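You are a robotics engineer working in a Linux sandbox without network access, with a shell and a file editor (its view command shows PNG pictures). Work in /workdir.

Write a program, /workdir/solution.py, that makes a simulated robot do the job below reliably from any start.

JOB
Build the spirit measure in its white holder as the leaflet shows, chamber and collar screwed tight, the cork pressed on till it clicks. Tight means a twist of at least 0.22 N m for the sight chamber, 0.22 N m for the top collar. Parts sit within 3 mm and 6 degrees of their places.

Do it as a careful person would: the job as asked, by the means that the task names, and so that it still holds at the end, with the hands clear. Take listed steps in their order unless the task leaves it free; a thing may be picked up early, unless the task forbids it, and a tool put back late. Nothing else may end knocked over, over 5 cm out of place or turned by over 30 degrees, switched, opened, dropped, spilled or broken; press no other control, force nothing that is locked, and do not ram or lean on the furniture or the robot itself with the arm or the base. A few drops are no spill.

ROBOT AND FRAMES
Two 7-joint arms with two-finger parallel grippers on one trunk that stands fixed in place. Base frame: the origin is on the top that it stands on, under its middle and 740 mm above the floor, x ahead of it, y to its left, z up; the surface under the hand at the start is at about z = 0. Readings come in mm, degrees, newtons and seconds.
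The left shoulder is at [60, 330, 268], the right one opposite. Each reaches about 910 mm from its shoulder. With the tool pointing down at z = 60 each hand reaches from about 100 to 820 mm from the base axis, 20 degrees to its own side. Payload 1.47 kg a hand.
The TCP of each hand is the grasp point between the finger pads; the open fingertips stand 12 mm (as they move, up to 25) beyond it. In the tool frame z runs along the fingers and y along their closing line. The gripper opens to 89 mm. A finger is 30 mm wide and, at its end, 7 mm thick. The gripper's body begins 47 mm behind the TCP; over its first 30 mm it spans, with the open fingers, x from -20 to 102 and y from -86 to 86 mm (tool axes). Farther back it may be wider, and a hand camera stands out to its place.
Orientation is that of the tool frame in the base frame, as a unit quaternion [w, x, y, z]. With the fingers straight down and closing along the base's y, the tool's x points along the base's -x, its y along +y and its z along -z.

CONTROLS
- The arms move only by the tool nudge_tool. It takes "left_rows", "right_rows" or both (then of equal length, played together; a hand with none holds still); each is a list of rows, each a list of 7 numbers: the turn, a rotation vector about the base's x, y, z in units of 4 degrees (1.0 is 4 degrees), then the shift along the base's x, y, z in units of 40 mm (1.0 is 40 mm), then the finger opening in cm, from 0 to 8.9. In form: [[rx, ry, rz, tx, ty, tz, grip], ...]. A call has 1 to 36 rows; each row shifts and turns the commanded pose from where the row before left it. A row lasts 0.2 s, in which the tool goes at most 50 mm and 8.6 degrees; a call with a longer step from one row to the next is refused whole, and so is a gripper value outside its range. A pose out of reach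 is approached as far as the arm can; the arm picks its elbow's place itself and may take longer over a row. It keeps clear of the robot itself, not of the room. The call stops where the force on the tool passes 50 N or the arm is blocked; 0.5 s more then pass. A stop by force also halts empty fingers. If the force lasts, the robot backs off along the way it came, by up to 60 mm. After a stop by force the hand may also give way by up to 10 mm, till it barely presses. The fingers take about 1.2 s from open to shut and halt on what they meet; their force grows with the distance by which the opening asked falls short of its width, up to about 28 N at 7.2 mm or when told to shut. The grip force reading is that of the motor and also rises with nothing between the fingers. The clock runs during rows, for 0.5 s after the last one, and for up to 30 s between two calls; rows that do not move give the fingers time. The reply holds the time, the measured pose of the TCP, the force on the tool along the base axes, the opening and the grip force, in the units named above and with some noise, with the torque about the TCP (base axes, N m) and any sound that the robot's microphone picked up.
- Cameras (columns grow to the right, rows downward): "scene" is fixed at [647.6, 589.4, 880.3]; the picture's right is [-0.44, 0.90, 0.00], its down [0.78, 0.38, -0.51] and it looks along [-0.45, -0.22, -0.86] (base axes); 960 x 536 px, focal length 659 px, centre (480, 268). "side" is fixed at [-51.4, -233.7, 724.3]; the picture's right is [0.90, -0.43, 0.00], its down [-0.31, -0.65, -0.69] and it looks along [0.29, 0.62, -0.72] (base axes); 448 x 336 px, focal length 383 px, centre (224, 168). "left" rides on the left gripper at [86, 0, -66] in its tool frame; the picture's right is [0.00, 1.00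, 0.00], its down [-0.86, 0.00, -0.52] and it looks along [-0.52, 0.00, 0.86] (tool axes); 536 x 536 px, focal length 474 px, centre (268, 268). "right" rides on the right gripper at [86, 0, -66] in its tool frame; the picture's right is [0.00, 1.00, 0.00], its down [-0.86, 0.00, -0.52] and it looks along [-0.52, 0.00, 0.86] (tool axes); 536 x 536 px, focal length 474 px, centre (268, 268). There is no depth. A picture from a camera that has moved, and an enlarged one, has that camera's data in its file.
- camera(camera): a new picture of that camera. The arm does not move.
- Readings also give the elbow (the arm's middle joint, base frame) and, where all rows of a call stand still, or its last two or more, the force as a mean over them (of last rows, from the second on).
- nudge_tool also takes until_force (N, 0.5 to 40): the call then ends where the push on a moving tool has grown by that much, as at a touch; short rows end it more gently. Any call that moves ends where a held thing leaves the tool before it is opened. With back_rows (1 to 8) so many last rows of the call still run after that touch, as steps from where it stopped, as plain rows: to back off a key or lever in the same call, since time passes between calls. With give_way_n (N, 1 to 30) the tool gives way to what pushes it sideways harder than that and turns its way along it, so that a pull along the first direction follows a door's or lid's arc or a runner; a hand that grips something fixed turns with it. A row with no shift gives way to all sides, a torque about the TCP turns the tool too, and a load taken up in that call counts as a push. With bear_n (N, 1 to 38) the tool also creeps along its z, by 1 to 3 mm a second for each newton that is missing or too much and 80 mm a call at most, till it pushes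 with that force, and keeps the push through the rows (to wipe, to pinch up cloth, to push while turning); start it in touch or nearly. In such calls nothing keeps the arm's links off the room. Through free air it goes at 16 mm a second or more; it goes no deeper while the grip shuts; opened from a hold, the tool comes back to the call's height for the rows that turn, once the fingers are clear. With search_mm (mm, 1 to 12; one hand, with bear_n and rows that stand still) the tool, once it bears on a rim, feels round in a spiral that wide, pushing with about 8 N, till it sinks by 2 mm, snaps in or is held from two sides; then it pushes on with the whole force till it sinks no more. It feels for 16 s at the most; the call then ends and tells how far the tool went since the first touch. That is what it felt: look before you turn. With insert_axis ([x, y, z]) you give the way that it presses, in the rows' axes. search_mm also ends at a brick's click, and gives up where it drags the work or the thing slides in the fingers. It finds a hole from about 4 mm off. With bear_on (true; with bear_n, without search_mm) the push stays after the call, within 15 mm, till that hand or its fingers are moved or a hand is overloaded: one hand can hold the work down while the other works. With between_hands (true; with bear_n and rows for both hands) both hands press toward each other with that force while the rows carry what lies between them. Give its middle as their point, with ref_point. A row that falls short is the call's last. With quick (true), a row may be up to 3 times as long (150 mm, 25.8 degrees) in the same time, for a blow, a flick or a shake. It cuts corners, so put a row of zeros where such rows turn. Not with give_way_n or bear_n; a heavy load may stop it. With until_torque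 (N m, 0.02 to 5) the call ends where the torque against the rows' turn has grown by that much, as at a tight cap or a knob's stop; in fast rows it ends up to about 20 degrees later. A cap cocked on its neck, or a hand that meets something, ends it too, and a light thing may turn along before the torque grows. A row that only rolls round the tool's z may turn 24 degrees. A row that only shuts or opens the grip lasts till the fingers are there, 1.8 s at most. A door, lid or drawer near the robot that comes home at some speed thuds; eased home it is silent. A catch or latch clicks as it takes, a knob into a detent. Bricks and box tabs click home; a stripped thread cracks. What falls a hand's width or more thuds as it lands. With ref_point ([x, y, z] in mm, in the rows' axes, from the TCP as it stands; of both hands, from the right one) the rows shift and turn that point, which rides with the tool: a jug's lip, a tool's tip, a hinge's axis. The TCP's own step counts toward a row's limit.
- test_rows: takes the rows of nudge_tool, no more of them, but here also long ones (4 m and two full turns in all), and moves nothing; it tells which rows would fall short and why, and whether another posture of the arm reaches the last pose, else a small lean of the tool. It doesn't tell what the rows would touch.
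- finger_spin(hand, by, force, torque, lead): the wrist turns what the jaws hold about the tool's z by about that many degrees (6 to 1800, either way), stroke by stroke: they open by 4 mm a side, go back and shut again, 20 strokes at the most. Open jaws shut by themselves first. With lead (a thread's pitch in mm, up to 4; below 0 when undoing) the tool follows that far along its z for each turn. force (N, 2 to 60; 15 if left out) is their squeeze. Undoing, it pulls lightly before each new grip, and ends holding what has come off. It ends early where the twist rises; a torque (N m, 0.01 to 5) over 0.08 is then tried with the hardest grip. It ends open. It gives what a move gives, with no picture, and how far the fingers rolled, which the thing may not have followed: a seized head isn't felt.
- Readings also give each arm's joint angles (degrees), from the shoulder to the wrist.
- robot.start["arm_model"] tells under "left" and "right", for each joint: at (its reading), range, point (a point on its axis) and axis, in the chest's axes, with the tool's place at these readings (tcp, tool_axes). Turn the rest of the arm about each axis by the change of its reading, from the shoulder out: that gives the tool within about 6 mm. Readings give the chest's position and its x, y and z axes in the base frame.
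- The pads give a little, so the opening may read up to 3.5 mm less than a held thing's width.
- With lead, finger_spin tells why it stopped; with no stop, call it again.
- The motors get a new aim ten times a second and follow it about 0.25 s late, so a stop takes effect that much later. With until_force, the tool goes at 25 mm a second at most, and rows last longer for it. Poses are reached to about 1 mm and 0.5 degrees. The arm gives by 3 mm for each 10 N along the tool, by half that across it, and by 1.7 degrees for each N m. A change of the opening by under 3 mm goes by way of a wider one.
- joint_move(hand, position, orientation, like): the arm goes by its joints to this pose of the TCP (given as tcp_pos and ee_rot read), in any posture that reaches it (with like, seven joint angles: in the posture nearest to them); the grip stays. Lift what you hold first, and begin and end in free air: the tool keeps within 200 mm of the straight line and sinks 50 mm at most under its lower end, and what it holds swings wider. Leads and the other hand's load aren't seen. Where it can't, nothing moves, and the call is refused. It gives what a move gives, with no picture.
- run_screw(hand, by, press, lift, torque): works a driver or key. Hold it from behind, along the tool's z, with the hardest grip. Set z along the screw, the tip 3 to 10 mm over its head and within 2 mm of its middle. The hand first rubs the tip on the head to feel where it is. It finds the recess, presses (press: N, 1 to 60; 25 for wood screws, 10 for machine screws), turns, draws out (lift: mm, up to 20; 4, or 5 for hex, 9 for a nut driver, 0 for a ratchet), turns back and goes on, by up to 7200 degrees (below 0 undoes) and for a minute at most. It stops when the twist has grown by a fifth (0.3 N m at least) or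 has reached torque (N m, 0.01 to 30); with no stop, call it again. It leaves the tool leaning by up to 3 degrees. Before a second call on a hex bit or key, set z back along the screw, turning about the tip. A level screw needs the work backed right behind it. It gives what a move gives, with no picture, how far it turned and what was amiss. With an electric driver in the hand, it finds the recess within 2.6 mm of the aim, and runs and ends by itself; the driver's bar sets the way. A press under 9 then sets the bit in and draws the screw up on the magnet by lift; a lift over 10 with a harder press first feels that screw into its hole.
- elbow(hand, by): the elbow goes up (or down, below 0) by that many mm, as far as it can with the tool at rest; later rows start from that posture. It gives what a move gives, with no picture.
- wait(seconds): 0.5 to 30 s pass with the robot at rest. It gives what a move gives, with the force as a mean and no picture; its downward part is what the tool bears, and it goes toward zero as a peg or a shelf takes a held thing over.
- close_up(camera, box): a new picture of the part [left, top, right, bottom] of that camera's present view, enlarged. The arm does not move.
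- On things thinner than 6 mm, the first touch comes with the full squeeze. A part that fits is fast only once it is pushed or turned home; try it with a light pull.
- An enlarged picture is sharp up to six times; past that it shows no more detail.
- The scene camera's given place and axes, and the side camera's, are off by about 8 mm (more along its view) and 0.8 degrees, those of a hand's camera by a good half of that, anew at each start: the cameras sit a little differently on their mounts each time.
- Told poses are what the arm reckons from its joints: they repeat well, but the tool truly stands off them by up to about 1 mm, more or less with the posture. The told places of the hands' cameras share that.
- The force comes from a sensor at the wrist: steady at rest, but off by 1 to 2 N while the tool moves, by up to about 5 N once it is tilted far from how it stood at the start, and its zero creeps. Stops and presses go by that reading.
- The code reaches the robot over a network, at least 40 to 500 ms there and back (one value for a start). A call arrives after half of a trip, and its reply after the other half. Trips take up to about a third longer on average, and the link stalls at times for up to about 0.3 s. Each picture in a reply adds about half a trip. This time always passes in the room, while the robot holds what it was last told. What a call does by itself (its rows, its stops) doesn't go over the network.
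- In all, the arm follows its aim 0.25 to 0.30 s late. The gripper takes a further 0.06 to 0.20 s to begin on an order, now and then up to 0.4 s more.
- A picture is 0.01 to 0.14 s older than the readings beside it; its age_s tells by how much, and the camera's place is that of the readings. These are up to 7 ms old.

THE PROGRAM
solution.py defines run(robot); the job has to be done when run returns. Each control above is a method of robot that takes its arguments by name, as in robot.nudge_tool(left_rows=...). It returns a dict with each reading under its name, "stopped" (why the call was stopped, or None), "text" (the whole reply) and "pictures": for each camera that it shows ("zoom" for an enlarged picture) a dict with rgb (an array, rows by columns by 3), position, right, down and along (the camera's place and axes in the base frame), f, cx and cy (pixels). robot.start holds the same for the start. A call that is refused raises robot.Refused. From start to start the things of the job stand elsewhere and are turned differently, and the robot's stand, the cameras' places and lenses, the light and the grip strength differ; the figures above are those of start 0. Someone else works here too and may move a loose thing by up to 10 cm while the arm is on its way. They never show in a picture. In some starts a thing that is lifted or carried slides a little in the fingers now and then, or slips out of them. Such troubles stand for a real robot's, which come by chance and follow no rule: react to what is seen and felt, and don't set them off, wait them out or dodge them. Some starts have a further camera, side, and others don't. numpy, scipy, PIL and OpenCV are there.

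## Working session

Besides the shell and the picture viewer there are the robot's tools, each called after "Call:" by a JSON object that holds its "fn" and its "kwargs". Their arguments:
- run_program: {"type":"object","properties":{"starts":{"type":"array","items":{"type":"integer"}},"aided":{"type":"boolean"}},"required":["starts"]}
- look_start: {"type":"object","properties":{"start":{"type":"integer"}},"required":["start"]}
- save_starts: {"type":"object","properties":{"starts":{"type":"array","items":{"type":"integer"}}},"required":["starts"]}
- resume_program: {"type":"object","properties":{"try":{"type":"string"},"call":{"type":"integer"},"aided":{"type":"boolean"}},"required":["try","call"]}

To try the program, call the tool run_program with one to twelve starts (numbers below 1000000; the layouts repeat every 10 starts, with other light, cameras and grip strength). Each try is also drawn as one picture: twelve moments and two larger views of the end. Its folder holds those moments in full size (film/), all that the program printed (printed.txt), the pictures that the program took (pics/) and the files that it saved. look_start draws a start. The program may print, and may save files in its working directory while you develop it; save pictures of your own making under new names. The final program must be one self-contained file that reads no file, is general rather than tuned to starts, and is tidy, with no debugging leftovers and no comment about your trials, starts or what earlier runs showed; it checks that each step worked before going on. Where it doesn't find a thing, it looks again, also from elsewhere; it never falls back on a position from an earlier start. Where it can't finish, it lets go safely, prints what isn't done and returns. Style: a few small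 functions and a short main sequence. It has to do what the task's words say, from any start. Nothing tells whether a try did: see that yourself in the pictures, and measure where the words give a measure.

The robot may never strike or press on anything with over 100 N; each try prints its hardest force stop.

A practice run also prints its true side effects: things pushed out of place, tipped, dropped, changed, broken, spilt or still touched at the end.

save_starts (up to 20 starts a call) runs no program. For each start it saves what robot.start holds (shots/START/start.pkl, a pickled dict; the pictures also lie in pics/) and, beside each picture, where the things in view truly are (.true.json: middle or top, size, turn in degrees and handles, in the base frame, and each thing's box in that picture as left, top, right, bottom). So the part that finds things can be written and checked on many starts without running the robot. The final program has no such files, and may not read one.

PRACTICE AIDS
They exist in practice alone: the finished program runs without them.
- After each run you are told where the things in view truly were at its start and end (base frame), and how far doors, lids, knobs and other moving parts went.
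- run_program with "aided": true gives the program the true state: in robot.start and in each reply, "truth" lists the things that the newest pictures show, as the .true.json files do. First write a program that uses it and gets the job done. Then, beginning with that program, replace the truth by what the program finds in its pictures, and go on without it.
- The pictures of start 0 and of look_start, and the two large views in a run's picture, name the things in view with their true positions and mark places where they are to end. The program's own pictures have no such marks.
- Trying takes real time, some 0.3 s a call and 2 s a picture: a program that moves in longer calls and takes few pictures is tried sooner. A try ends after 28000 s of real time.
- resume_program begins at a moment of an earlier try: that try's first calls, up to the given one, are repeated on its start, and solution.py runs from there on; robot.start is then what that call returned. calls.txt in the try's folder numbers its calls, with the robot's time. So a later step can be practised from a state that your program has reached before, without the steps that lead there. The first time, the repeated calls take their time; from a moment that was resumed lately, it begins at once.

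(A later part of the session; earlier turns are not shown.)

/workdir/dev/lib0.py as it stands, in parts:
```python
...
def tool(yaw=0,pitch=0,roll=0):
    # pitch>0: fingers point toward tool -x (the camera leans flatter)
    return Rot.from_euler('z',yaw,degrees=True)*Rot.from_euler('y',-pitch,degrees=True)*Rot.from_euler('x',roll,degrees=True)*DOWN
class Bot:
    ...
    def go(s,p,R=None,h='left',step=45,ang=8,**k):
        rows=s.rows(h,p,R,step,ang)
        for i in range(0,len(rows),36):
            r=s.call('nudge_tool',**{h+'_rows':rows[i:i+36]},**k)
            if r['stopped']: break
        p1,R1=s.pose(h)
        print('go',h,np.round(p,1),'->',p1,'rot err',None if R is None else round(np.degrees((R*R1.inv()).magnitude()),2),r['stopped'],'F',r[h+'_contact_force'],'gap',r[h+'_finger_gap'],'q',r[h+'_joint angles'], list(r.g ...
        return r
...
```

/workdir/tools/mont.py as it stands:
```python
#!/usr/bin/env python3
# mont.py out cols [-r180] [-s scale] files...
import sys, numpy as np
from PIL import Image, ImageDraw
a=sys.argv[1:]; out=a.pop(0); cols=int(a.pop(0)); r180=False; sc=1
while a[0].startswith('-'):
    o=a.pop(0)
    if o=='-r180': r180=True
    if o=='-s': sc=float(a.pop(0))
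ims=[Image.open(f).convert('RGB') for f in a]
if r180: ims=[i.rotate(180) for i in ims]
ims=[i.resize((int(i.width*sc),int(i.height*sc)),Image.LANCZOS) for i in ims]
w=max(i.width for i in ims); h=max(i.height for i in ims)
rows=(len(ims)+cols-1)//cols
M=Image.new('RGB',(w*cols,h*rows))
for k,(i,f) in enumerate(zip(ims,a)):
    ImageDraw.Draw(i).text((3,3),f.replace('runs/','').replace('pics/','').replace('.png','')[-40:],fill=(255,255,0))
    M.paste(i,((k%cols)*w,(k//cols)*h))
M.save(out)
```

Call:
{"fn": "run_program", "kwargs": {"starts": [1], "aided": true}}

```text
start 1: the program ran to its end; ended at 67 s after 59 calls; force stops 0; side effects: none; picture: runs/003_start1/film.png
truly, at the start (base frame, mm): valve body middle [99.0, 578.0, 30.0], turned -36.0 degrees; valve spring middle [357.0, 609.0, 13.0], turned -84.0 degrees; plunger middle [362.0, 548.0, 25.0], turned 141.0 degrees; chamber seal middle [214.0, 677.0, 21.0], turned 0.0 degrees; chamber seal middle [214.0, 597.0, 21.0], turned 0.0 degrees; size ring middle [192.0, 466.0, 6.0], turned 9.0 degrees; sight chamber middle [308.0, 305.0, 34.0], turned -45.0 degrees; top collar middle [228.0, 280.0, 27.0], turned 27.0 degrees; bottle cork middle [336.0, 214.0, 13.0], turned -36.0 degrees; shaker leaflet middle [559.0, -130.0, 133.0], turned -90.0 degrees; shaker mat middle [255.0, 85.0, 3.0], turned -90.0 degrees; drying board middle [254.0, 637.0, 16.0], turned -90.0 degrees; small shaker middle [250.0, -103.0, 68.0], turned -90.0 degrees; linen organiser middle [152.0, 960.0, 18.0], turned -180.0 degrees; divider middle [380.0, 795.0, 34.0], turned 180.0 degrees; measure leaflet middle [522.0, 441.0, 133.0], turned -94.0 degrees
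truly, at the end (base frame, mm): valve body middle [99.0, 578.0, 30.0], turned -36.0 degrees; valve spring middle [357.0, 609.0, 13.0], turned -84.0 degrees; plunger middle [362.0, 548.0, 25.0], turned 141.0 degrees; chamber seal middle [214.0, 677.0, 21.0], turned 0.0 degrees; chamber seal middle [214.0, 597.0, 21.0], turned 0.0 degrees; size ring middle [192.0, 466.0, 6.0], turned 9.0 degrees; sight chamber middle [308.0, 305.0, 34.0], turned -45.0 degrees; top collar middle [228.0, 280.0, 27.0], turned 27.0 degrees; bottle cork middle [336.0, 214.0, 13.0], turned -36.0 degrees; drying board middle [254.0, 637.0, 16.0], turned -90.0 degrees; shaker leaflet middle [559.0, -130.0, 133.0], turned -90.0 degrees; shaker mat middle [255.0, 85.0, 3.0], turned -90.0 degrees; small shaker middle [250.0, -103.0, 68.0], turned -90.0 degrees; measure leaflet middle [522.0, 441.0, 133.0], turned -94.0 degrees; divider middle [380.0, 795.0, 34.0], turned 180.0 degrees; divider rest middle [380.0, 795.0, 10.0], turned 180.0 degrees
9, 10, 11, 12, 13, 14, 15, 16, 17, 18, 19, 20, 21 (row 1: the arm would meet the robot's body; short by 264.0 mm and 32.0 degrees; no clear posture reaches the last pose from here)
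-15 180 left hand would fall short: row 1, 2, 3, 4, 5, 6, 7, 8, 9, 10, 11, 12, 13, 14, 15, 16, 17, 18, 19, 20, 21 (row 1: the arm would meet the robot's body; short by 265.0 mm and 113.0 degrees; no clear posture reaches the last pose from here)
-15 -90 left hand would fall short: row 1, 2, 3, 4, 5, 6, 7, 8, 9, 10, 11, 12, 13, 14, 15, 16, 17, 18, 19, 20, 21 (row 1: the arm would meet the robot's body; short by 248.0 mm and 142.0 degrees; no clear posture reaches the last pose from here)
-30 0 left hand would fall short: row 1, 15, 16, 17, 18, 19, 20, 21 (row 1: the arm would meet the robot's body; short by 259.0 mm and 71.0 degrees; no clear posture reaches the last pose from here)
-30 90 left hand would fall short: row 1, 2, 3, 4, 5, 6, 7, 8, 9, 10, 11, 12, 13, 14, 15, 16, 17, 18, 19, 20, 21 (row 1: the arm would meet the robot's body; short by 265.0 mm and 41.0 degrees; no clear posture reaches the last pose from here)
-30 180 left hand would fall short: row 1, 2, 3, 4, 5, 6, 7, 8, 9, 10, 11, 12, 13, 14, 15, 16, 17, 18, 19, 20, 21 (row 1: the arm would meet the robot's body; short by 267.0 mm and 116.0 degrees; no clear posture reaches the last pose from here)
-30 -90 left hand would fall short: row 15, 16, 17, 18, 19, 20, 21 (row 15: the arm would meet the robot's body; short by 8.0 mm and 0.0 degrees; no clear posture reaches the last pose from here)
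-45 0 left hand would fall short: row 19, 20, 21 (row 19: the arm would meet the robot's body; short by 5.0 mm and 0.0 degrees; no clear posture reaches the last pose from here)
-45 90 left hand would fall short: row 1, 2, 3, 4, 5, 6, 7, 8, 9, 10, 11, 12, 13, 14, 15, 16, 17, 18, 19, 20, 21 (row 1: the arm would meet the robot's body; short by 265.0 mm and 54.0 degrees; no clear posture reaches the last pose from here)
-45 180 left hand would fall short: row 1, 2, 3, 4, 5, 6, 7, 8, 9, 10, 11, 12, 13, 14, 15, 16, 17, 18, 19, 20, 21 (row 1: the arm would meet the robot's body; short by 268.0 mm and 118.0 degrees; no clear posture reaches the last pose from here)
-45 -90 left hand would fall short: row 16, 17, 18, 19, 20, 21 (row 16: the arm would meet the robot's body; short by 9.0 mm and 0.0 degrees; no clear posture reaches the last pose from here)
dict_keys(['stopped', 'text', 'left hand would fall short', 'truth', 'pictures'])
```

```bash
cd /workdir; cut -c1-330 runs/003_start1/printed.txt; ls runs/003_start1 runs/003_start1/pics; P=runs/003_start1/pics; tools/mont.py /tmp/a.png 3 -r180 $P/*_zoom.png
```

```text
go left [250 560 250] -> [250.5 559.5 250. ] rot err 0.11 None F [-0.2, 0.2, 0.3] gap 88.8 q [-74.0, -37.7, 19.4, 144.4, 12.2, 72.1, 117.7] []
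t: 2.2
left_tcp_pos: [250.5, 559.5, 250.0]
left_ee_rot: [-0.001, 0.0, 1.0, 0.0]
left_contact_force: [-0.2, 0.2, 0.3]
left_ft_torque: [-0.02, -0.02, 0.0]
left_finger_gap: 88.8
left_gripper_force: 0.0
left_joint angles: [-74.0, -37.7, 19.4, 144.4, 12.2, 72.1, 117.7]
left_elbow: [38.0, 190.9, 530.3]
right_tcp_pos: [455.0, 81.9, 247.5]
right_ee_rot: [-0.001, 0.0, 1.0, -0.001]
right_contact_force: [-0.2, 0.0, 0.1]
right_ft_torque: [0.01, -0.02, 0.0]
right_finger_gap: 88.8
right_gripper_force: 0.0
right_joint angles: [43.0, 19.1, 3.9, 89.1, -1.3, 71.9, -133.0]
right_elbow: [163.9, -228.0, 527.9]
left joints allow a turn about the tool's z of: [360.0, -120.0]
chest position: [-0.0, 0.1, 268.0]
chest axes: [[1.0, -0.0001, 0.0], [0.0001, 1.0, 0.0], [0.0, 0.0, 1.0]]
go left [250 560 250] -> [250.2 560.2 250.1] rot err 0.0 None F [-0.1, 0.3, 0.0] gap 88.8 q [-74.1, -37.6, 19.3, 144.3, 12.3, 72.1, 117.6] []
go left [295 470 130] -> [294.  469.5 129.6] rot err 0.23 None F [-0.4, 0.0, 0.0] gap 88.8 q [-62.8, -37.7, 34.1, 162.4, 25.1, 53.1, 129.6] []
go left [295 470 130] -> [294.5 471.9 130.8] rot err 0.23 None F [-0.4, 0.1, -0.3] gap 88.8 q [-122.4, -115.8, 61.3, 154.2, 75.9, 125.3, 175.4] []
go left [295 470 130] -> [295.6 468.  130. ] rot err 0.46 None F [-0.2, 0.3, 0.2] gap 88.8 q [-101.3, -76.3, 64.5, 157.2, 61.5, 87.1, 9.4] []
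go left [295 470 170] -> [294.5 469.9 169.6] rot err 0.34 None F [-0.2, 0.1, -0.2] gap 88.8 q [-111.9, -90.6, 58.2, 152.1, 61.3, 104.6, 92.2] []
go left [294.5 469.9 160. ] -> [294.5 469.8 160.1] rot err None None F [0.1, 0.2, -0.3] gap 88.8 q [-111.2, -90.8, 59.8, 153.0, 62.6, 103.8, 92.3] []
go left [346.4 548.  160. ] -> [346.1 548.6 160. ] rot err 0.37 None F [0.0, 0.6, -0.1] gap 88.8 q [-127.4, -80.9, 65.7, 144.8, 74.7, 97.3, 85.6] []
go left [346.4 548.  113.6] -> [345.7 547.6 113.3] rot err 0.5 None F [-0.3, 0.1, 0.3] gap 88.8 q [-125.7, -83.2, 73.4, 148.7, 82.6, 93.5, 84.7] []
go left [345.7 547.6 160. ] -> [346.  547.8 161. ] rot err None None F [-0.3, 0.3, -0.2] gap 88.8 q [-126.7, -81.4, 65.3, 145.5, 75.2, 97.0, 85.7] []
go left [341.4 609.  160. ] -> [341.5 609.3 159.3] rot err 0.48 None F [0.1, 0.1, -0.5] gap 88.8 q [-140.4, -76.3, 69.7, 137.4, 75.5, 95.4, 79.8] []
go left [341.4 609.  101.6] -> [341.3 608.9 101.6] rot err 0.26 None F [-0.1, 0.1, -0.2] gap 88.8 q [-139.3, -78.9, 78.3, 141.4, 83.8, 90.4, 78.2] []
go left [341.3 608.9 160. ] -> [341.8 608.9 160.4] rot err None None F [0.0, 0.0, 0.0] gap 88.8 q [-139.6, -76.7, 69.4, 137.9, 75.7, 94.8, 80.0] []
go left [198.4 597.  160. ] -> [197.9 596.5 159.9] rot err 0.36 None F [-0.3, 0.2, 0.1] gap 88.8 q [-143.0, -74.9, 59.5, 153.1, 65.3, 94.2, 60.2] []
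go left [198.4 597.  109.6] -> [198.2 597.1 109.8] rot err 0.47 None F [-0.1, 0.0, -0.5] gap 88.8 q [-143.0, -74.8, 69.2, 156.5, 73.6, 89.4, 58.9] []
go left [198.2 597.1 160. ] -> [197.6 596.8 160.4] rot err None None F [-0.1, 0.1, -0.3] gap 88.8 q [-143.3, -74.8, 59.6, 152.8, 65.1, 94.4, 60.6] []
go left [ 99.  562.4 160. ] -> [ 99.8 562.2 160.1] rot err 0.29 None F [0.0, 0.2, 0.1] gap 88.8 q [-143.1, -98.1, 52.5, 167.7, 61.7, 97.9, 138.2] []
go left [ 99.  562.4 118.6] -> [ 98.3 561.8 118.5] rot err 0.35 None F [0.0, 0.5, 0.0] gap 88.8 q [-102.6, -58.9, 32.7, 177.4, 34.4, 51.6, 167.7] []
go left [ 98.3 561.8 160. ] -> [ 99.4 562.6 160.4] rot err None None F [-0.1, 0.1, 0.2] gap 88.8 q [-110.2, -67.2, 33.4, 171.9, 35.0, 64.4, 163.5] []
go left [292.4 305.  160. ] -> [149.2 495.8 160. ] rot err 66.58 None F [-0.3, 0.4, -0.1] gap 88.8 q [-92.4, -88.5, 31.6, 177.3, 35.7, 81.8, 155.3] []
go left [292.4 305.  122.6] -> [149.2 495.9 160.1] rot err 66.58 None F [-0.1, 0.3, -0.1] gap 88.8 q [-92.5, -88.4, 31.6, 177.3, 35.7, 81.8, 155.2] []
go left [149.2 495.9 160. ] -> [149.2 495.9 160.1] rot err None None F [-0.2, 0.3, 0.1] gap 88.8 q [-92.5, -88.4, 31.6, 177.3, 35.7, 81.8, 155.2] []
go left [214.5 287.8 160. ] -> [149.2 495.9 160.1] rot err 96.58 None F [-0.2, 0.2, 0.0] gap 88.8 q [-92.5, -88.4, 31.6, 177.3, 35.7, 81.8, 155.2] []
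go left [214.5 287.8 115.6] -> [149.2 495.9 160.1] rot err 96.58 None F [-0.2, 0.1, 0.0] gap 88.8 q [-92.5, -88.4, 31.6, 177.3, 35.7, 81.8, 155.2] []
go left [149.2 495.9 160. ] -> [149.2 495.9 160.1] rot err None None F [-0.1, 0.2, -0.2] gap 88.8 q [-92.5, -88.4, 31.6, 177.3, 35.7, 81.8, 155.2] []
go left [320.4 214.  160. ] -> [149.2 495.9 160.1] rot err 66.58 None F [-0.2, 0.1, -0.1] gap 88.8 q [-92.5, -88.4, 31.6, 177.3, 35.7, 81.8, 155.2] []
go left [320.4 214.  101.6] -> [150.3 494.  159.6] rot err 66.06 None F [-0.2, 0.2, -0.2] gap 88.8 q [-91.9, -89.0, 31.5, 177.4, 35.7, 82.2, 155.3] []
go left [150.3 494.  160. ] -> [150.3 493.9 159.5] rot err None None F [0.0, 0.0, 0.1] gap 88.8 q [-91.0, -88.4, 30.8, 177.5, 34.8, 81.6, 156.0] []
go left [180.9 454.9 160. ] -> [151.2 493.  159.9] rot err 20.66 None F [-0.1, 0.1, 0.1] gap 88.8 q [-90.7, -88.7, 30.8, 177.5, 34.9, 81.8, 155.9] []
go left [180.9 454.9  94.6] -> [152.3 491.2 156.7] rot err 19.56 None F [-0.1, 0.2, 0.1] gap 88.8 q [-89.6, -89.2, 31.1, 178.2, 35.2, 81.8, 155.7] []
go left [152.3 491.2 160. ] -> [152.8 491.1 159.5] rot err None None F [-0.1, 0.1, 0.1] gap 88.8 q [-88.1, -88.1, 29.3, 177.9, 33.2, 80.8, 157.2] []
go left [330 330 160] -> [153.9 489.9 159.3] rot err 64.84 None F [0.1, -0.1, 0.1] gap 88.8 q [-87.7, -88.5, 29.4, 178.0, 33.2, 81.2, 157.1] []
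0 0 left hand would fall short: row 1, 2, 3, 4, 5, 6, 7, 8, 9, 10, 11, 12, 13, 14, 15, 16, 17, 18, 19, 20, 21 (row 1: the arm would meet the robot's body; short by 262.0 mm and 63.0 degrees; no clear posture reaches the last pose from here)
0 90 left hand would fall short: row 1, 2, 3, 4, 5, 6, 7, 8, 9, 10, 11, 12, 13, 14, 15, 16, 17, 18, 19, 20, 21 (row 1: the arm would meet the robot's body; short by 264.0 mm and 27.0 degrees; no clear posture reaches the last pose from here)
0 180 left hand would fall short: row 1, 2, 3, 4, 5, 6, 7, 8, 9, 10, 11, 12, 13, 14, 15, 16, 17, 18, 19, 20, 21 (row 1: the arm would meet the robot's body; short by 263.0 mm and 113.0 degrees; no clear posture reaches the last pose from here)
0 -90 left hand would fall short: row 1, 2, 3, 4, 5, 6, 7, 8, 9, 10, 11, 12, 13, 14, 15, 16, 17, 18, 19, 20, 21 (row 1: the arm would meet the robot's body; short by 262.0 mm and 150.0 degrees; no clear posture reaches the last pose from here)
-15 0 left hand would fall short: row 1, 2, 3, 4, 5, 6, 7, 8, 9, 10, 11, 12, 13, 14, 15, 16, 17, 18, 19, 20, 21 (row 1: the arm would meet the robot's body; short by 260.0 mm and 66.0 degrees; no clear posture reaches the last pose from here)
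-15 90 left hand would fall short: row 1, 2, 3, 4, 5, 6, 7, 8, 9, 10, 11, 12, 13, 14, 15, 16, 17, 18, 19, 20, 21 (row 1: the arm would meet the robot's body; short by 264.0 mm and 32.0 degrees; no clear posture reaches the last pose from here)
-15 180 left hand would fall short: row 1, 2, 3, 4, 5, 6, 7, 8, 9, 10, 11, 12, 13, 14, 15, 16, 17, 18, 19, 20, 21 (row 1: the arm would meet the robot's body; short by 265.0 mm and 113.0 degrees; no clear posture reaches the last pose from here)
-15 -90 left hand would fall short: row 1, 2, 3, 4, 5, 6, 7, 8, 9, 10, 11, 12, 13, 14, 15, 16, 17, 18, 19, 20, 21 (row 1: the arm would meet the robot's body; short by 248.0 mm and 142.0 degrees; no clear posture reaches the last pose from here)
-30 0 left hand would fall short: row 1, 15, 16, 17, 18, 19, 20, 21 (row 1: the arm would meet the robot's body; short by 259.0 mm and 71.0 degrees; no clear posture reaches the last pose from here)
-30 90 left hand would fall short: row 1, 2, 3, 4, 5, 6, 7, 8, 9, 10, 11, 12, 13, 14, 15, 16, 17, 18, 19, 20, 21 (row 1: the arm would meet the robot's body; short by 265.0 mm and 41.0 degrees; no clear posture reaches the last pose from here)
-30 180 left hand would fall short: row 1, 2, 3, 4, 5, 6, 7, 8, 9, 10, 11, 12, 13, 14, 15, 16, 17, 18, 19, 20, 21 (row 1: the arm would meet the robot's body; short by 267.0 mm and 116.0 degrees; no clear posture reaches the last pose from here)
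-30 -90 left hand would fall short: row 15, 16, 17, 18, 19, 20, 21 (row 15: the arm would meet the robot's body; short by 8.0 mm and 0.0 degrees; no clear posture reaches the last pose from here)
-45 0 left hand would fall short: row 19, 20, 21 (row 19: the arm would meet the robot's body; short by 5.0 mm and 0.0 degrees; no clear posture reaches the last pose from here)
-45 90 left hand would fall short: row 1, 2, 3, 4, 5, 6, 7, 8, 9, 10, 11, 12, 13, 14, 15, 16, 17, 18, 19, 20, 21 (row 1: the arm would meet the robot's body; short by 265.0 mm and 54.0 degrees; no clear posture reaches the last pose from here)
-45 180 left hand would fall short: row 1, 2, 3, 4, 5, 6, 7, 8, 9, 10, 11, 12, 13, 14, 15, 16, 17, 18, 19, 20, 21 (row 1: the arm would meet the robot's body; short by 268.0 mm and 118.0 degrees; no clear posture reaches the last pose from here)
-45 -90 left hand would fall short: row 16, 17, 18, 19, 20, 21 (row 16: the arm would meet the robot's body; short by 9.0 mm and 0.0 degrees; no clear posture reaches the last pose from here)
dict_keys(['stopped', 'text', 'left hand would fall short', 'truth', 'pictures'])
runs/003_start1:
calls.txt
film
film.png
log.pkl
pics
printed.txt
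solution.py

runs/003_start1/pics:
000_left.json
000_left.png
000_right.json
000_right.png
000_scene.json
000_scene.png
000_side.json
000_side.png
005_left.json
005_left.png
007_left.json
007_left.png
010_left.json
010_left.png
016_zoom.json
016_zoom.png
021_zoom.json
021_zoom.png
026_zoom.json
026_zoom.png
031_zoom.json
031_zoom.png
036_zoom.json
036_zoom.png
041_zoom.json
041_zoom.png
045_zoom.json
045_zoom.png
050_zoom.json
050_zoom.png
```

View /tmp/a.png

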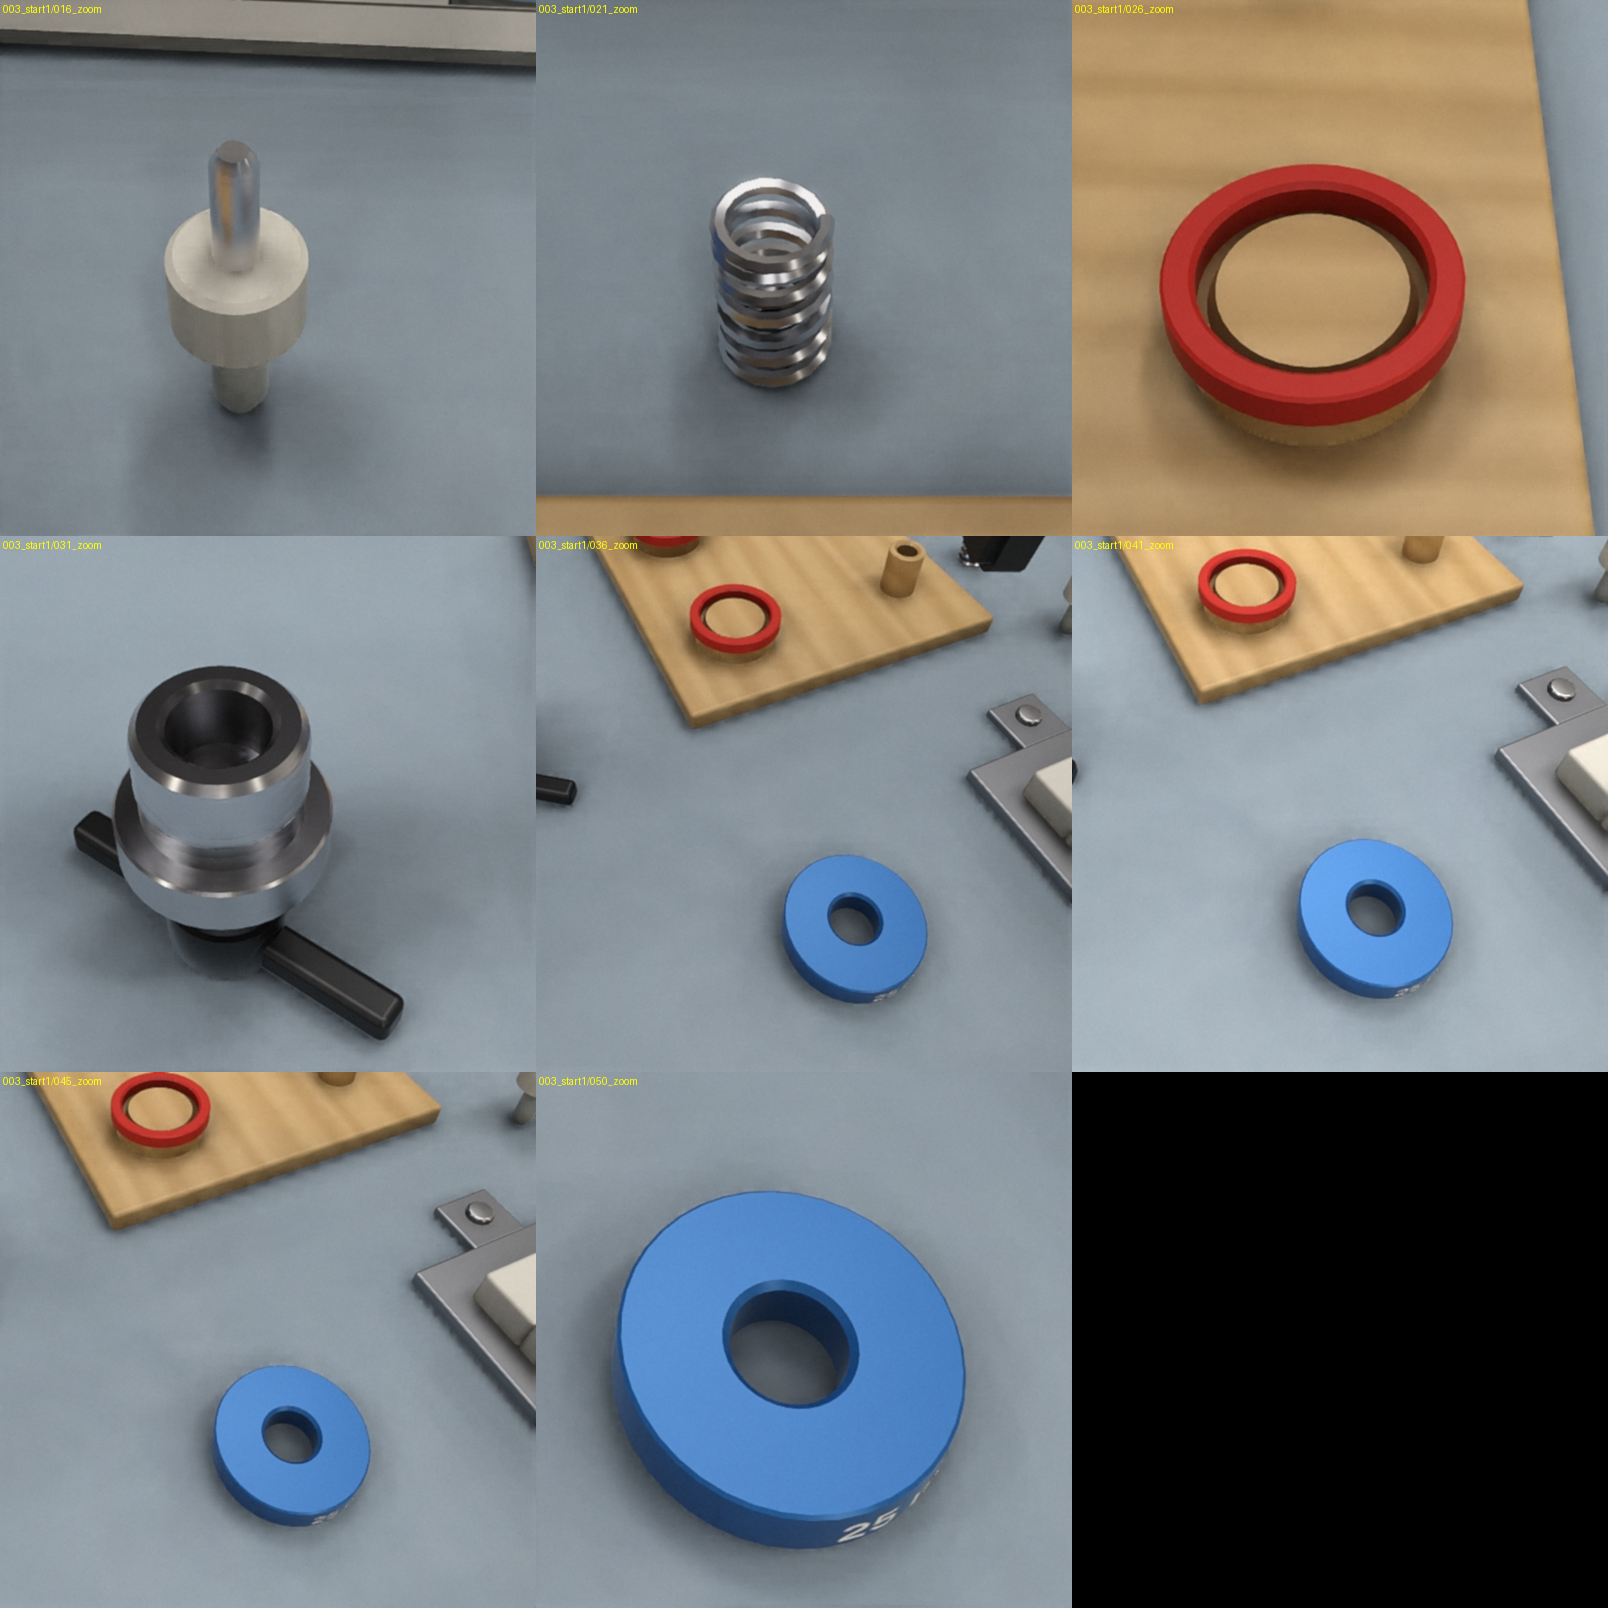

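```bash
cd /workdir; cat > /tmp/k.py <<'EOF'
import pickle,re,numpy as np
from scipy.spatial.transform import Rotation as Rot
np.set_printoptions(precision=1,suppress=True,linewidth=200)
d=pickle.load(open('shots/1/start.pkl','rb')); m=d['arm_model']['left']
def fk(q):
    R=np.eye(3); t=np.array([0,0,268.]); pts=[];axs=[]
    for i in range(7):
        a=np.array(m['axis'][i]); a/=np.linalg.norm(a); p=np.array(m['point'][i])
        pts.append(R@p+t); axs.append(R@a)
        Q=Rot.from_rotvec(a*np.radians(q[i]-m['at'][i])).as_matrix()
        t=t+R@(p-Q@p); R=R@Q
    return R@m['tcp']+t,R@np.array(m['tool_axes']).T,np.array(pts),np.array(axs)
for l in open('runs/003_start1/printed.txt'):
    g=re.match(r'go left.*-> \[(.*?)\].* q \[(.*?)\]',l)
    if g:
        p=np.array(g[1].split(),float); q=np.array(g[2].split(','),float)
        f=fk(q); print(p,f[0]-p, 'wrist',f[2][5], np.linalg.norm(f[2][5]-[60,330,268]).round())
f=fk([0]*7); print(f)
m=d['arm_model']['right'];f=fk([0]*7); print(f)
EOF
python3 /tmp/k.py | sed -n '1,18p;35,100p'; P=runs/003_start1/pics; tools/mont.py /tmp/a.png 3  $P/0{05,07,10}_left.png
```

```text
[250.5 559.5 250. ] [-0.3 -0.1  0. ] wrist [215.3 492.  496.8] 321.0
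[250.2 560.2 250.1] [-0.  -0.1  0.3] wrist [214.8 493.  497.2] 321.0
[294.  469.5 129.6] [-0.2 -0.   0.1] wrist [246.3 410.5 376.5] 230.0
[294.5 471.9 130.8] [ 0.3  0.1 -0. ] wrist [300.2 395.7 377.3] 272.0
[295.6 468.  130. ] [ 0.  -0.3 -0.1] wrist [283.4 394.1 377.1] 257.0
[294.5 469.9 169.6] [-0.  -0.  -0.1] wrist [292.3 393.  415.9] 283.0
[294.5 469.8 160.1] [-0.1 -0.   0.3] wrist [292.2 393.3 407. ] 278.0
[346.1 548.6 160. ] [-0.2 -0.5 -0.2] wrist [309.1 474.2 404.4] 319.0
[345.7 547.6 113.3] [ 0.3 -0.1 -0.1] wrist [308.5 471.3 357. ] 299.0
[346.  547.8 161. ] [ 0.  -0.3  0.1] wrist [306.8 470.7 404.4] 315.0
[341.5 609.3 159.3] [ 0.  -0.  -0.2] wrist [312.4 536.7 405.2] 354.0
[341.3 608.9 101.6] [ 0.1 -0.3  0.1] wrist [313.8 533.7 347.2] 335.0
[341.8 608.9 160.4] [ 0.2  0.  -0.1] wrist [312.4 532.6 405.2] 352.0
[197.9 596.5 159.9] [0.3 0.  0.4] wrist [191.7 529.2 409.4] 277.0
[198.2 597.1 109.8] [ 0.3  0.  -0.2] wrist [194.6 533.1 359.7] 260.0
[197.6 596.8 160.4] [ 0.5 -0.1  0.1] wrist [192.1 530.5 410. ] 279.0
[ 99.8 562.2 160.1] [ 0.1 -0.1 -0.1] wrist [149.7 462.2 392.8] 203.0
[ 98.3 561.8 118.5] [ 0.4 -0.   0. ] wrist [114.4 447.  349.2] 152.0
       [ 0.,  0.,  1.]]), array([[  60. ,  330. ,  268. ],
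       [  60. ,  330. ,  268. ],
       [  60. ,  330. ,  561. ],
       [ 112.5,  330. ,  561. ],
       [  35. ,  330.1,  903.5],
       [  35. ,  330.1,  903.5],
       [ -41. ,  330. , 1000.5]]), array([[ 0.,  0., -1.],
       [ 0.,  1.,  0.],
       [ 0.,  0., -1.],
       [ 0.,  1., -0.],
       [-0., -0., -1.],
       [ 0.,  1., -0.],
       [-0., -0., -1.]]))
(array([ -41. , -330. , 1150.3]), array([[-1.,  0.,  0.],
       [-0., -1.,  0.],
       [ 0.,  0.,  1.]]), array([[  60. , -330. ,  268. ],
       [  60. , -330. ,  268. ],
       [  60. , -330. ,  561.1],
       [ 112.5, -330. ,  561. ],
       [  35. , -330. ,  903.5],
       [  35. , -330. ,  903.5],
       [ -41. , -330. , 1000.5]]), array([[ 0.,  0.,  1.],
       [-0.,  1.,  0.],
       [-0.,  0.,  1.],
       [-0.,  1., -0.],
       [ 0.,  0.,  1.],
       [-0.,  1., -0.],
       [ 0.,  0.,  1.]]))
```

View /tmp/a.png

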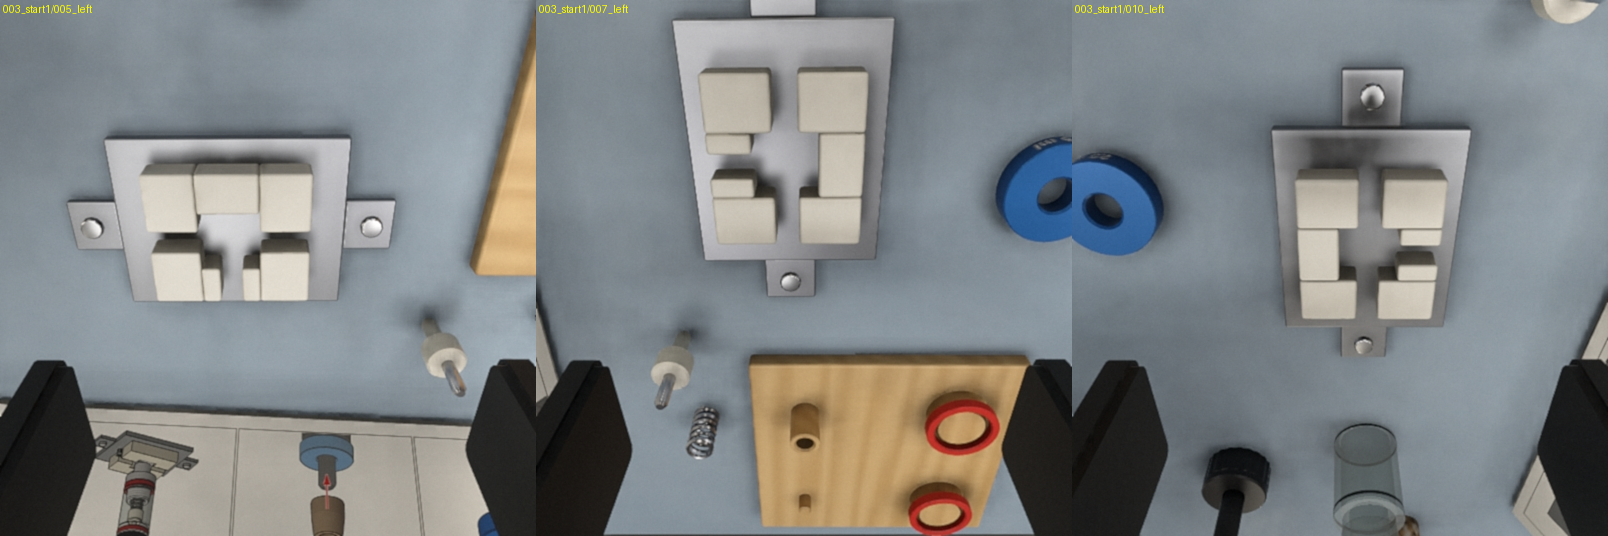

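```bash
cd /workdir; cat > dev/e2.py <<'EOF'
import time
def run(robot):
    b=Bot(robot)
    b.go([330,400,200],tool(0))
    for tilt in (0,10,20,30,45):
      for yaw in (0,90,180,-90):
        for r in (200,170,150,130,110,90):
            R=Rot.from_euler('y',tilt,degrees=True)*tool(yaw)
            rows=b.rows('left',[60+r,330,25],R,1000,1000)
            t=robot.test_rows(left_rows=rows)['text']
            print(tilt,yaw,r,t.replace('left hand would fall short','SHORT'))
            if 'no clear posture' in t: break
EOF
cat dev/lib0.py dev/e2.py > solution.py
```

```text
(no output)
```

Call:
{"fn": "run_program", "kwargs": {"starts": [1]}}

```text
start 1: the program ran to its end; ended at 39 s after 87 calls; force stops 0; side effects: none; picture: runs/004_start1/film.png
truly, at the start (base frame, mm): valve body middle [99.0, 578.0, 30.0], turned -36.0 degrees; valve spring middle [357.0, 609.0, 13.0], turned -84.0 degrees; plunger middle [362.0, 548.0, 25.0], turned 141.0 degrees; chamber seal middle [214.0, 677.0, 21.0], turned 0.0 degrees; chamber seal middle [214.0, 597.0, 21.0], turned 0.0 degrees; size ring middle [192.0, 466.0, 6.0], turned 9.0 degrees; sight chamber middle [308.0, 305.0, 34.0], turned -45.0 degrees; top collar middle [228.0, 280.0, 27.0], turned 27.0 degrees; bottle cork middle [336.0, 214.0, 13.0], turned -36.0 degrees; shaker leaflet middle [559.0, -130.0, 133.0], turned -90.0 degrees; shaker mat middle [255.0, 85.0, 3.0], turned -90.0 degrees; drying board middle [254.0, 637.0, 16.0], turned -90.0 degrees; small shaker middle [250.0, -103.0, 68.0], turned -90.0 degrees; linen organiser middle [152.0, 960.0, 18.0], turned -180.0 degrees; divider middle [380.0, 795.0, 34.0], turned 180.0 degrees; measure leaflet middle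 [522.0, 441.0, 133.0], turned -94.0 degrees
truly, at the end (base frame, mm): valve body middle [99.0, 578.0, 30.0], turned -36.0 degrees; valve spring middle [357.0, 609.0, 13.0], turned -84.0 degrees; plunger middle [362.0, 548.0, 25.0], turned 141.0 degrees; chamber seal middle [214.0, 677.0, 21.0], turned 0.0 degrees; chamber seal middle [214.0, 597.0, 21.0], turned 0.0 degrees; size ring middle [192.0, 466.0, 6.0], turned 9.0 degrees; sight chamber middle [308.0, 305.0, 34.0], turned -45.0 degrees; top collar middle [228.0, 280.0, 27.0], turned 27.0 degrees; bottle cork middle [336.0, 214.0, 13.0], turned -36.0 degrees; measure leaflet middle [522.0, 441.0, 133.0], turned -94.0 degrees; shaker leaflet middle [559.0, -130.0, 133.0], turned -90.0 degrees; drying board middle [254.0, 637.0, 16.0], turned -90.0 degrees; shaker mat middle [255.0, 85.0, 3.0], turned -90.0 degrees; small shaker middle [250.0, -103.0, 68.0], turned -90.0 degrees; neck seal middle [335.0, -252.0, 9.0], turned 0.0 degrees; divider middle [380.0, 795.0, 34.0], turned 180.0 degrees
ach
45 0 130 every row is in reach
45 0 110 every row is in reach
45 0 90 SHORT: row 1 (row 1: the arm would meet the robot's body; short by 15.0 mm and 3.0 degrees; no clear posture reaches the last pose from here; it does with the tool turned by [-8.0, 11.0, 7.0] degrees about the base axes)
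45 90 200 SHORT: row 1 (row 1: joint 2, 7 at its end (1 is at the shoulder); short by 55.0 mm and 27.0 degrees; another posture of the arm reaches the last pose)
45 90 170 SHORT: row 1 (row 1: joint 2, 7 at its end (1 is at the shoulder); short by 57.0 mm and 27.0 degrees; another posture of the arm reaches the last pose)
45 90 150 SHORT: row 1 (row 1: joint 2, 7 at its end (1 is at the shoulder); short by 59.0 mm and 26.0 degrees; another posture of the arm reaches the last pose)
45 90 130 SHORT: row 1 (row 1: joint 2, 7 at its end (1 is at the shoulder); short by 62.0 mm and 26.0 degrees; another posture of the arm reaches the last pose)
45 90 110 SHORT: row 1 (row 1: joint 2, 7 at its end (1 is at the shoulder); short by 64.0 mm and 25.0 degrees; no clear posture reaches the last pose from here; it does with the tool turned by [0.0, 30.0, 0.0] degrees about the base axes)
45 180 200 SHORT: row 1 (row 1: joint 2, 7 at its end (1 is at the shoulder); short by 132.0 mm and 118.0 degrees; another posture of the arm reaches the last pose)
45 180 170 SHORT: row 1 (row 1: joint 2, 7 at its end (1 is at the shoulder); short by 140.0 mm and 118.0 degrees; another posture of the arm reaches the last pose)
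45 180 150 SHORT: row 1 (row 1: the arm would meet the robot's body; short by 155.0 mm and 125.0 degrees; another posture of the arm reaches the last pose)
45 180 130 SHORT: row 1 (row 1: the arm would meet the robot's body; short by 166.0 mm and 128.0 degrees; another posture of the arm reaches the last pose)
45 180 110 SHORT: row 1 (row 1: the arm would meet the robot's body; short by 179.0 mm and 131.0 degrees; another posture of the arm reaches the last pose)
45 180 90 SHORT: row 1 (row 1: the arm would meet the robot's body; short by 193.0 mm and 134.0 degrees; another posture of the arm reaches the last pose)
45 -90 200 every row is in reach
45 -90 170 every row is in reach
45 -90 150 every row is in reach
45 -90 130 every row is in reach
45 -90 110 SHORT: row 1 (row 1: the arm would meet the robot's body; short by 33.0 mm and 13.0 degrees; no clear posture reaches the last pose from here; it does with the tool turned by [0.0, 30.0, 0.0] degrees about the base axes)
```

```bash
cd /workdir; cut -c1-260 runs/004_start1/printed.txt | sed 's/the arm would meet the robot.s body/SELF/; s/row 1 (row 1://'; tail -3 runs/004_start1/calls.txt
```

```text
go left [330 400 200] -> [329.5 399.6 199.6] rot err 0.16 None F [0.0, 0.4, 0.1] gap 88.8 q [-59.4, -48.9, 38.8, 152.9, 29.8, 71.5, 138.1] []
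0 0 200 SHORT:  SELF; short by 18.0 mm and 0.0 degrees; another posture of the arm reaches the last pose)
0 0 170 SHORT:  SELF; short by 60.0 mm and 0.0 degrees; no clear posture reaches the last pose from here; it does with the tool turned by [-11.0, 11.0, 0.0] degrees about the base axes)
0 90 200 SHORT:  SELF; short by 92.0 mm and 42.0 degrees; another posture of the arm reaches the last pose)
0 90 170 SHORT:  SELF; short by 106.0 mm and 45.0 degrees; another posture of the arm reaches the last pose)
0 90 150 SHORT:  SELF; short by 120.0 mm and 48.0 degrees; no clear posture reaches the last pose from here; it does with the tool turned by [0.0, 15.0, 0.0] degrees about the base axes)
0 180 200 SHORT:  joint 2, 7 at its end (1 is at the shoulder); short by 123.0 mm and 110.0 degrees; another posture of the arm reaches the last pose)
0 180 170 SHORT:  joint 2, 7 at its end (1 is at the shoulder); short by 130.0 mm and 110.0 degrees; another posture of the arm reaches the last pose)
0 180 150 SHORT:  joint 2, 7 at its end (1 is at the shoulder); short by 136.0 mm and 109.0 degrees; another posture of the arm reaches the last pose)
0 180 130 SHORT:  joint 2, 7 at its end (1 is at the shoulder); short by 142.0 mm and 109.0 degrees; another posture of the arm reaches the last pose)
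0 180 110 SHORT:  joint 2, 7 at its end (1 is at the shoulder); short by 149.0 mm and 109.0 degrees; no clear posture reaches the last pose from here; it does with the tool turned by [0.0, 15.0, 0.0] degrees about the base axes)
0 -90 200 every row is in reach
0 -90 170 SHORT:  SELF; short by 31.0 mm and 13.0 degrees; another posture of the arm reaches the last pose)
0 -90 150 SHORT:  joint 2, 4 at its end (1 is at the shoulder); short by 34.0 mm and 13.0 degrees; no clear posture reaches the last pose from here; it does with the tool turned by [0.0, 15.0, 0.0] degrees about the base axes)
10 0 200 every row is in reach
10 0 170 every row is in reach
10 0 150 SHORT:  SELF; short by 33.0 mm and 1.0 degrees; no clear posture reaches the last pose from here; it does with the tool turned by [-10.0, 11.0, 2.0] degrees about the base axes)
10 90 200 SHORT:  SELF; short by 79.0 mm and 36.0 degrees; another posture of the arm reaches the last pose)
10 90 170 SHORT:  SELF; short by 101.0 mm and 43.0 degrees; another posture of the arm reaches the last pose)
10 90 150 SHORT:  SELF; short by 114.0 mm and 46.0 degrees; no clear posture reaches the last pose from here; it does with the tool turned by [-10.0, 11.0, 2.0] degrees about the base axes)
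10 180 200 SHORT:  joint 2, 7 at its end (1 is at the shoulder); short by 126.0 mm and 113.0 degrees; another posture of the arm reaches the last pose)
10 180 170 SHORT:  joint 2, 7 at its end (1 is at the shoulder); short by 133.0 mm and 112.0 degrees; another posture of the arm reaches the last pose)
10 180 150 SHORT:  joint 2, 7 at its end (1 is at the shoulder); short by 139.0 mm and 112.0 degrees; another posture of the arm reaches the last pose)
10 180 130 SHORT:  joint 2, 7 at its end (1 is at the shoulder); short by 146.0 mm and 112.0 degrees; another posture of the arm reaches the last pose)
10 180 110 SHORT:  joint 2, 7 at its end (1 is at the shoulder); short by 154.0 mm and 112.0 degrees; no clear posture reaches the last pose from here; it does with the tool turned by [-10.0, 11.0, 2.0] degrees about the base axes)
10 -90 200 every row is in reach
10 -90 170 every row is in reach
10 -90 150 SHORT:  SELF; short by 3.0 mm and 1.0 degrees; no clear posture reaches the last pose from here; it does with the tool turned by [0.0, 15.0, 0.0] degrees about the base axes)
20 0 200 every row is in reach
20 0 170 every row is in reach
20 0 150 every row is in reach
20 0 130 SHORT:  SELF; short by 47.0 mm and 4.0 degrees; no clear posture reaches the last pose from here; it does with the tool turned by [-10.0, 11.0, 4.0] degrees about the base axes)
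20 90 200 SHORT:  joint 2, 7 at its end (1 is at the shoulder); short by 62.0 mm and 28.0 degrees; another posture of the arm reaches the last pose)
20 90 170 SHORT:  joint 2, 7 at its end (1 is at the shoulder); short by 66.0 mm and 28.0 degrees; another posture of the arm reaches the last pose)
20 90 150 SHORT:  SELF; short by 81.0 mm and 33.0 degrees; another posture of the arm reaches the last pose)
20 90 130 SHORT:  SELF; short by 99.0 mm and 39.0 degrees; no clear posture reaches the last pose from here; it does with the tool turned by [0.0, 30.0, 0.0] degrees about the base axes)
20 180 200 SHORT:  joint 2, 7 at its end (1 is at the shoulder); short by 129.0 mm and 114.0 degrees; another posture of the arm reaches the last pose)
20 180 170 SHORT:  joint 2, 7 at its end (1 is at the shoulder); short by 136.0 mm and 114.0 degrees; another posture of the arm reaches the last pose)
20 180 150 SHORT:  joint 2, 7 at its end (1 is at the shoulder); short by 142.0 mm and 114.0 degrees; another posture of the arm reaches the last pose)
20 180 130 SHORT:  joint 2, 7 at its end (1 is at the shoulder); short by 149.0 mm and 114.0 degrees; another posture of the arm reaches the last pose)
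20 180 110 SHORT:  joint 2, 7 at its end (1 is at the shoulder); short by 157.0 mm and 114.0 degrees; another posture of the arm reaches the last pose)
20 180 90 SHORT:  joint 2, 7 at its end (1 is at the shoulder); short by 166.0 mm and 114.0 degrees; no clear posture reaches the last pose from here; it does with the tool turned by [-10.0, 11.0, 4.0] degrees about the base axes)
20 -90 200 every row is in reach
20 -90 170 every row is in reach
20 -90 150 every row is in reach
20 -90 130 SHORT:  SELF; short by 20.0 mm and 8.0 degrees; no clear posture reaches the last pose from here; it does with the tool turned by [0.0, 30.0, 0.0] degrees about the base axes)
30 0 200 every row is in reach
30 0 170 every row is in reach
30 0 150 every row is in reach
30 0 130 every row is in reach
30 0 110 SHORT:  SELF; short by 35.0 mm and 4.0 degrees; no clear posture reaches the last pose from here; it does with the tool turned by [-9.0, 11.0, 5.0] degrees about the base axes)
30 90 200 SHORT:  joint 2, 7 at its end (1 is at the shoulder); short by 60.0 mm and 28.0 degrees; another posture of the arm reaches the last pose)
30 90 170 SHORT:  joint 2, 7 at its end (1 is at the shoulder); short by 63.0 mm and 28.0 degrees; another posture of the arm reaches the last pose)
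30 90 150 SHORT:  joint 2, 7 at its end (1 is at the shoulder); short by 65.0 mm and 28.0 degrees; another posture of the arm reaches the last pose)
30 90 130 SHORT:  SELF; short by 75.0 mm and 31.0 degrees; no clear posture reaches the last pose from here; it does with the tool turned by [0.0, 15.0, 0.0] degrees about the base axes)
30 180 200 SHORT:  joint 2, 7 at its end (1 is at the shoulder); short by 130.0 mm and 116.0 degrees; another posture of the arm reaches the last pose)
30 180 170 SHORT:  joint 2, 7 at its end (1 is at the shoulder); short by 138.0 mm and 116.0 degrees; another posture of the arm reaches the last pose)
30 180 150 SHORT:  joint 2, 7 at its end (1 is at the shoulder); short by 145.0 mm and 116.0 degrees; another posture of the arm reaches the last pose)
30 180 130 SHORT:  joint 2, 7 at its end (1 is at the shoulder); short by 152.0 mm and 116.0 degrees; another posture of the arm reaches the last pose)
30 180 110 SHORT:  SELF; short by 164.0 mm and 119.0 degrees; another posture of the arm reaches the last pose)
30 180 90 SHORT:  SELF; short by 177.0 mm and 123.0 degrees; another posture of the arm reaches the last pose)
30 -90 200 every row is in reach
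30 -90 170 every row is in reach
30 -90 150 every row is in reach
30 -90 130 SHORT:  SELF; short by 13.0 mm and 5.0 degrees; no clear posture reaches the last pose from here; it does with the tool turned by [0.0, 15.0, 0.0] degrees about the base axes)
45 0 200 every row is in reach
45 0 170 every row is in reach
45 0 150 every row is in reach
45 0 130 every row is in reach
45 0 110 every row is in reach
45 0 90 SHORT:  SELF; short by 15.0 mm and 3.0 degrees; no clear posture reaches the last pose from here; it does with the tool turned by [-8.0, 11.0, 7.0] degrees about the base axes)
45 90 200 SHORT:  joint 2, 7 at its end (1 is at the shoulder); short by 55.0 mm and 27.0 degrees; another posture of the arm reaches the last pose)
45 90 170 SHORT:  joint 2, 7 at its end (1 is at the shoulder); short by 57.0 mm and 27.0 degrees; another posture of the arm reaches the last pose)
45 90 150 SHORT:  joint 2, 7 at its end (1 is at the shoulder); short by 59.0 mm and 26.0 degrees; another posture of the arm reaches the last pose)
45 90 130 SHORT:  joint 2, 7 at its end (1 is at the shoulder); short by 62.0 mm and 26.0 degrees; another posture of the arm reaches the last pose)
45 90 110 SHORT:  joint 2, 7 at its end (1 is at the shoulder); short by 64.0 mm and 25.0 degrees; no clear posture reaches the last pose from here; it does with the tool turned by [0.0, 30.0, 0.0] degrees about the base axes)
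45 180 200 SHORT:  joint 2, 7 at its end (1 is at the shoulder); short by 132.0 mm and 118.0 degrees; another posture of the arm reaches the last pose)
45 180 170 SHORT:  joint 2, 7 at its end (1 is at the shoulder); short by 140.0 mm and 118.0 degrees; another posture of the arm reaches the last pose)
45 180 150 SHORT:  SELF; short by 155.0 mm and 125.0 degrees; another posture of the arm reaches the last pose)
45 180 130 SHORT:  SELF; short by 166.0 mm and 128.0 degrees; another posture of the arm reaches the last pose)
45 180 110 SHORT:  SELF; short by 179.0 mm and 131.0 degrees; another posture of the arm reaches the last pose)
45 180 90 SHORT:  SELF; short by 193.0 mm and 134.0 degrees; another posture of the arm reaches the last pose)
45 -90 200 every row is in reach
45 -90 170 every row is in reach
45 -90 150 every row is in reach
45 -90 130 every row is in reach
45 -90 110 SHORT:  SELF; short by 33.0 mm and 13.0 degrees; no clear posture reaches the last pose from here; it does with the tool turned by [0.0, 30.0, 0.0] degrees about the base axes)
85 37.6 s test_rows
86 38.0 s test_rows
87 38.5 s test_rows
```

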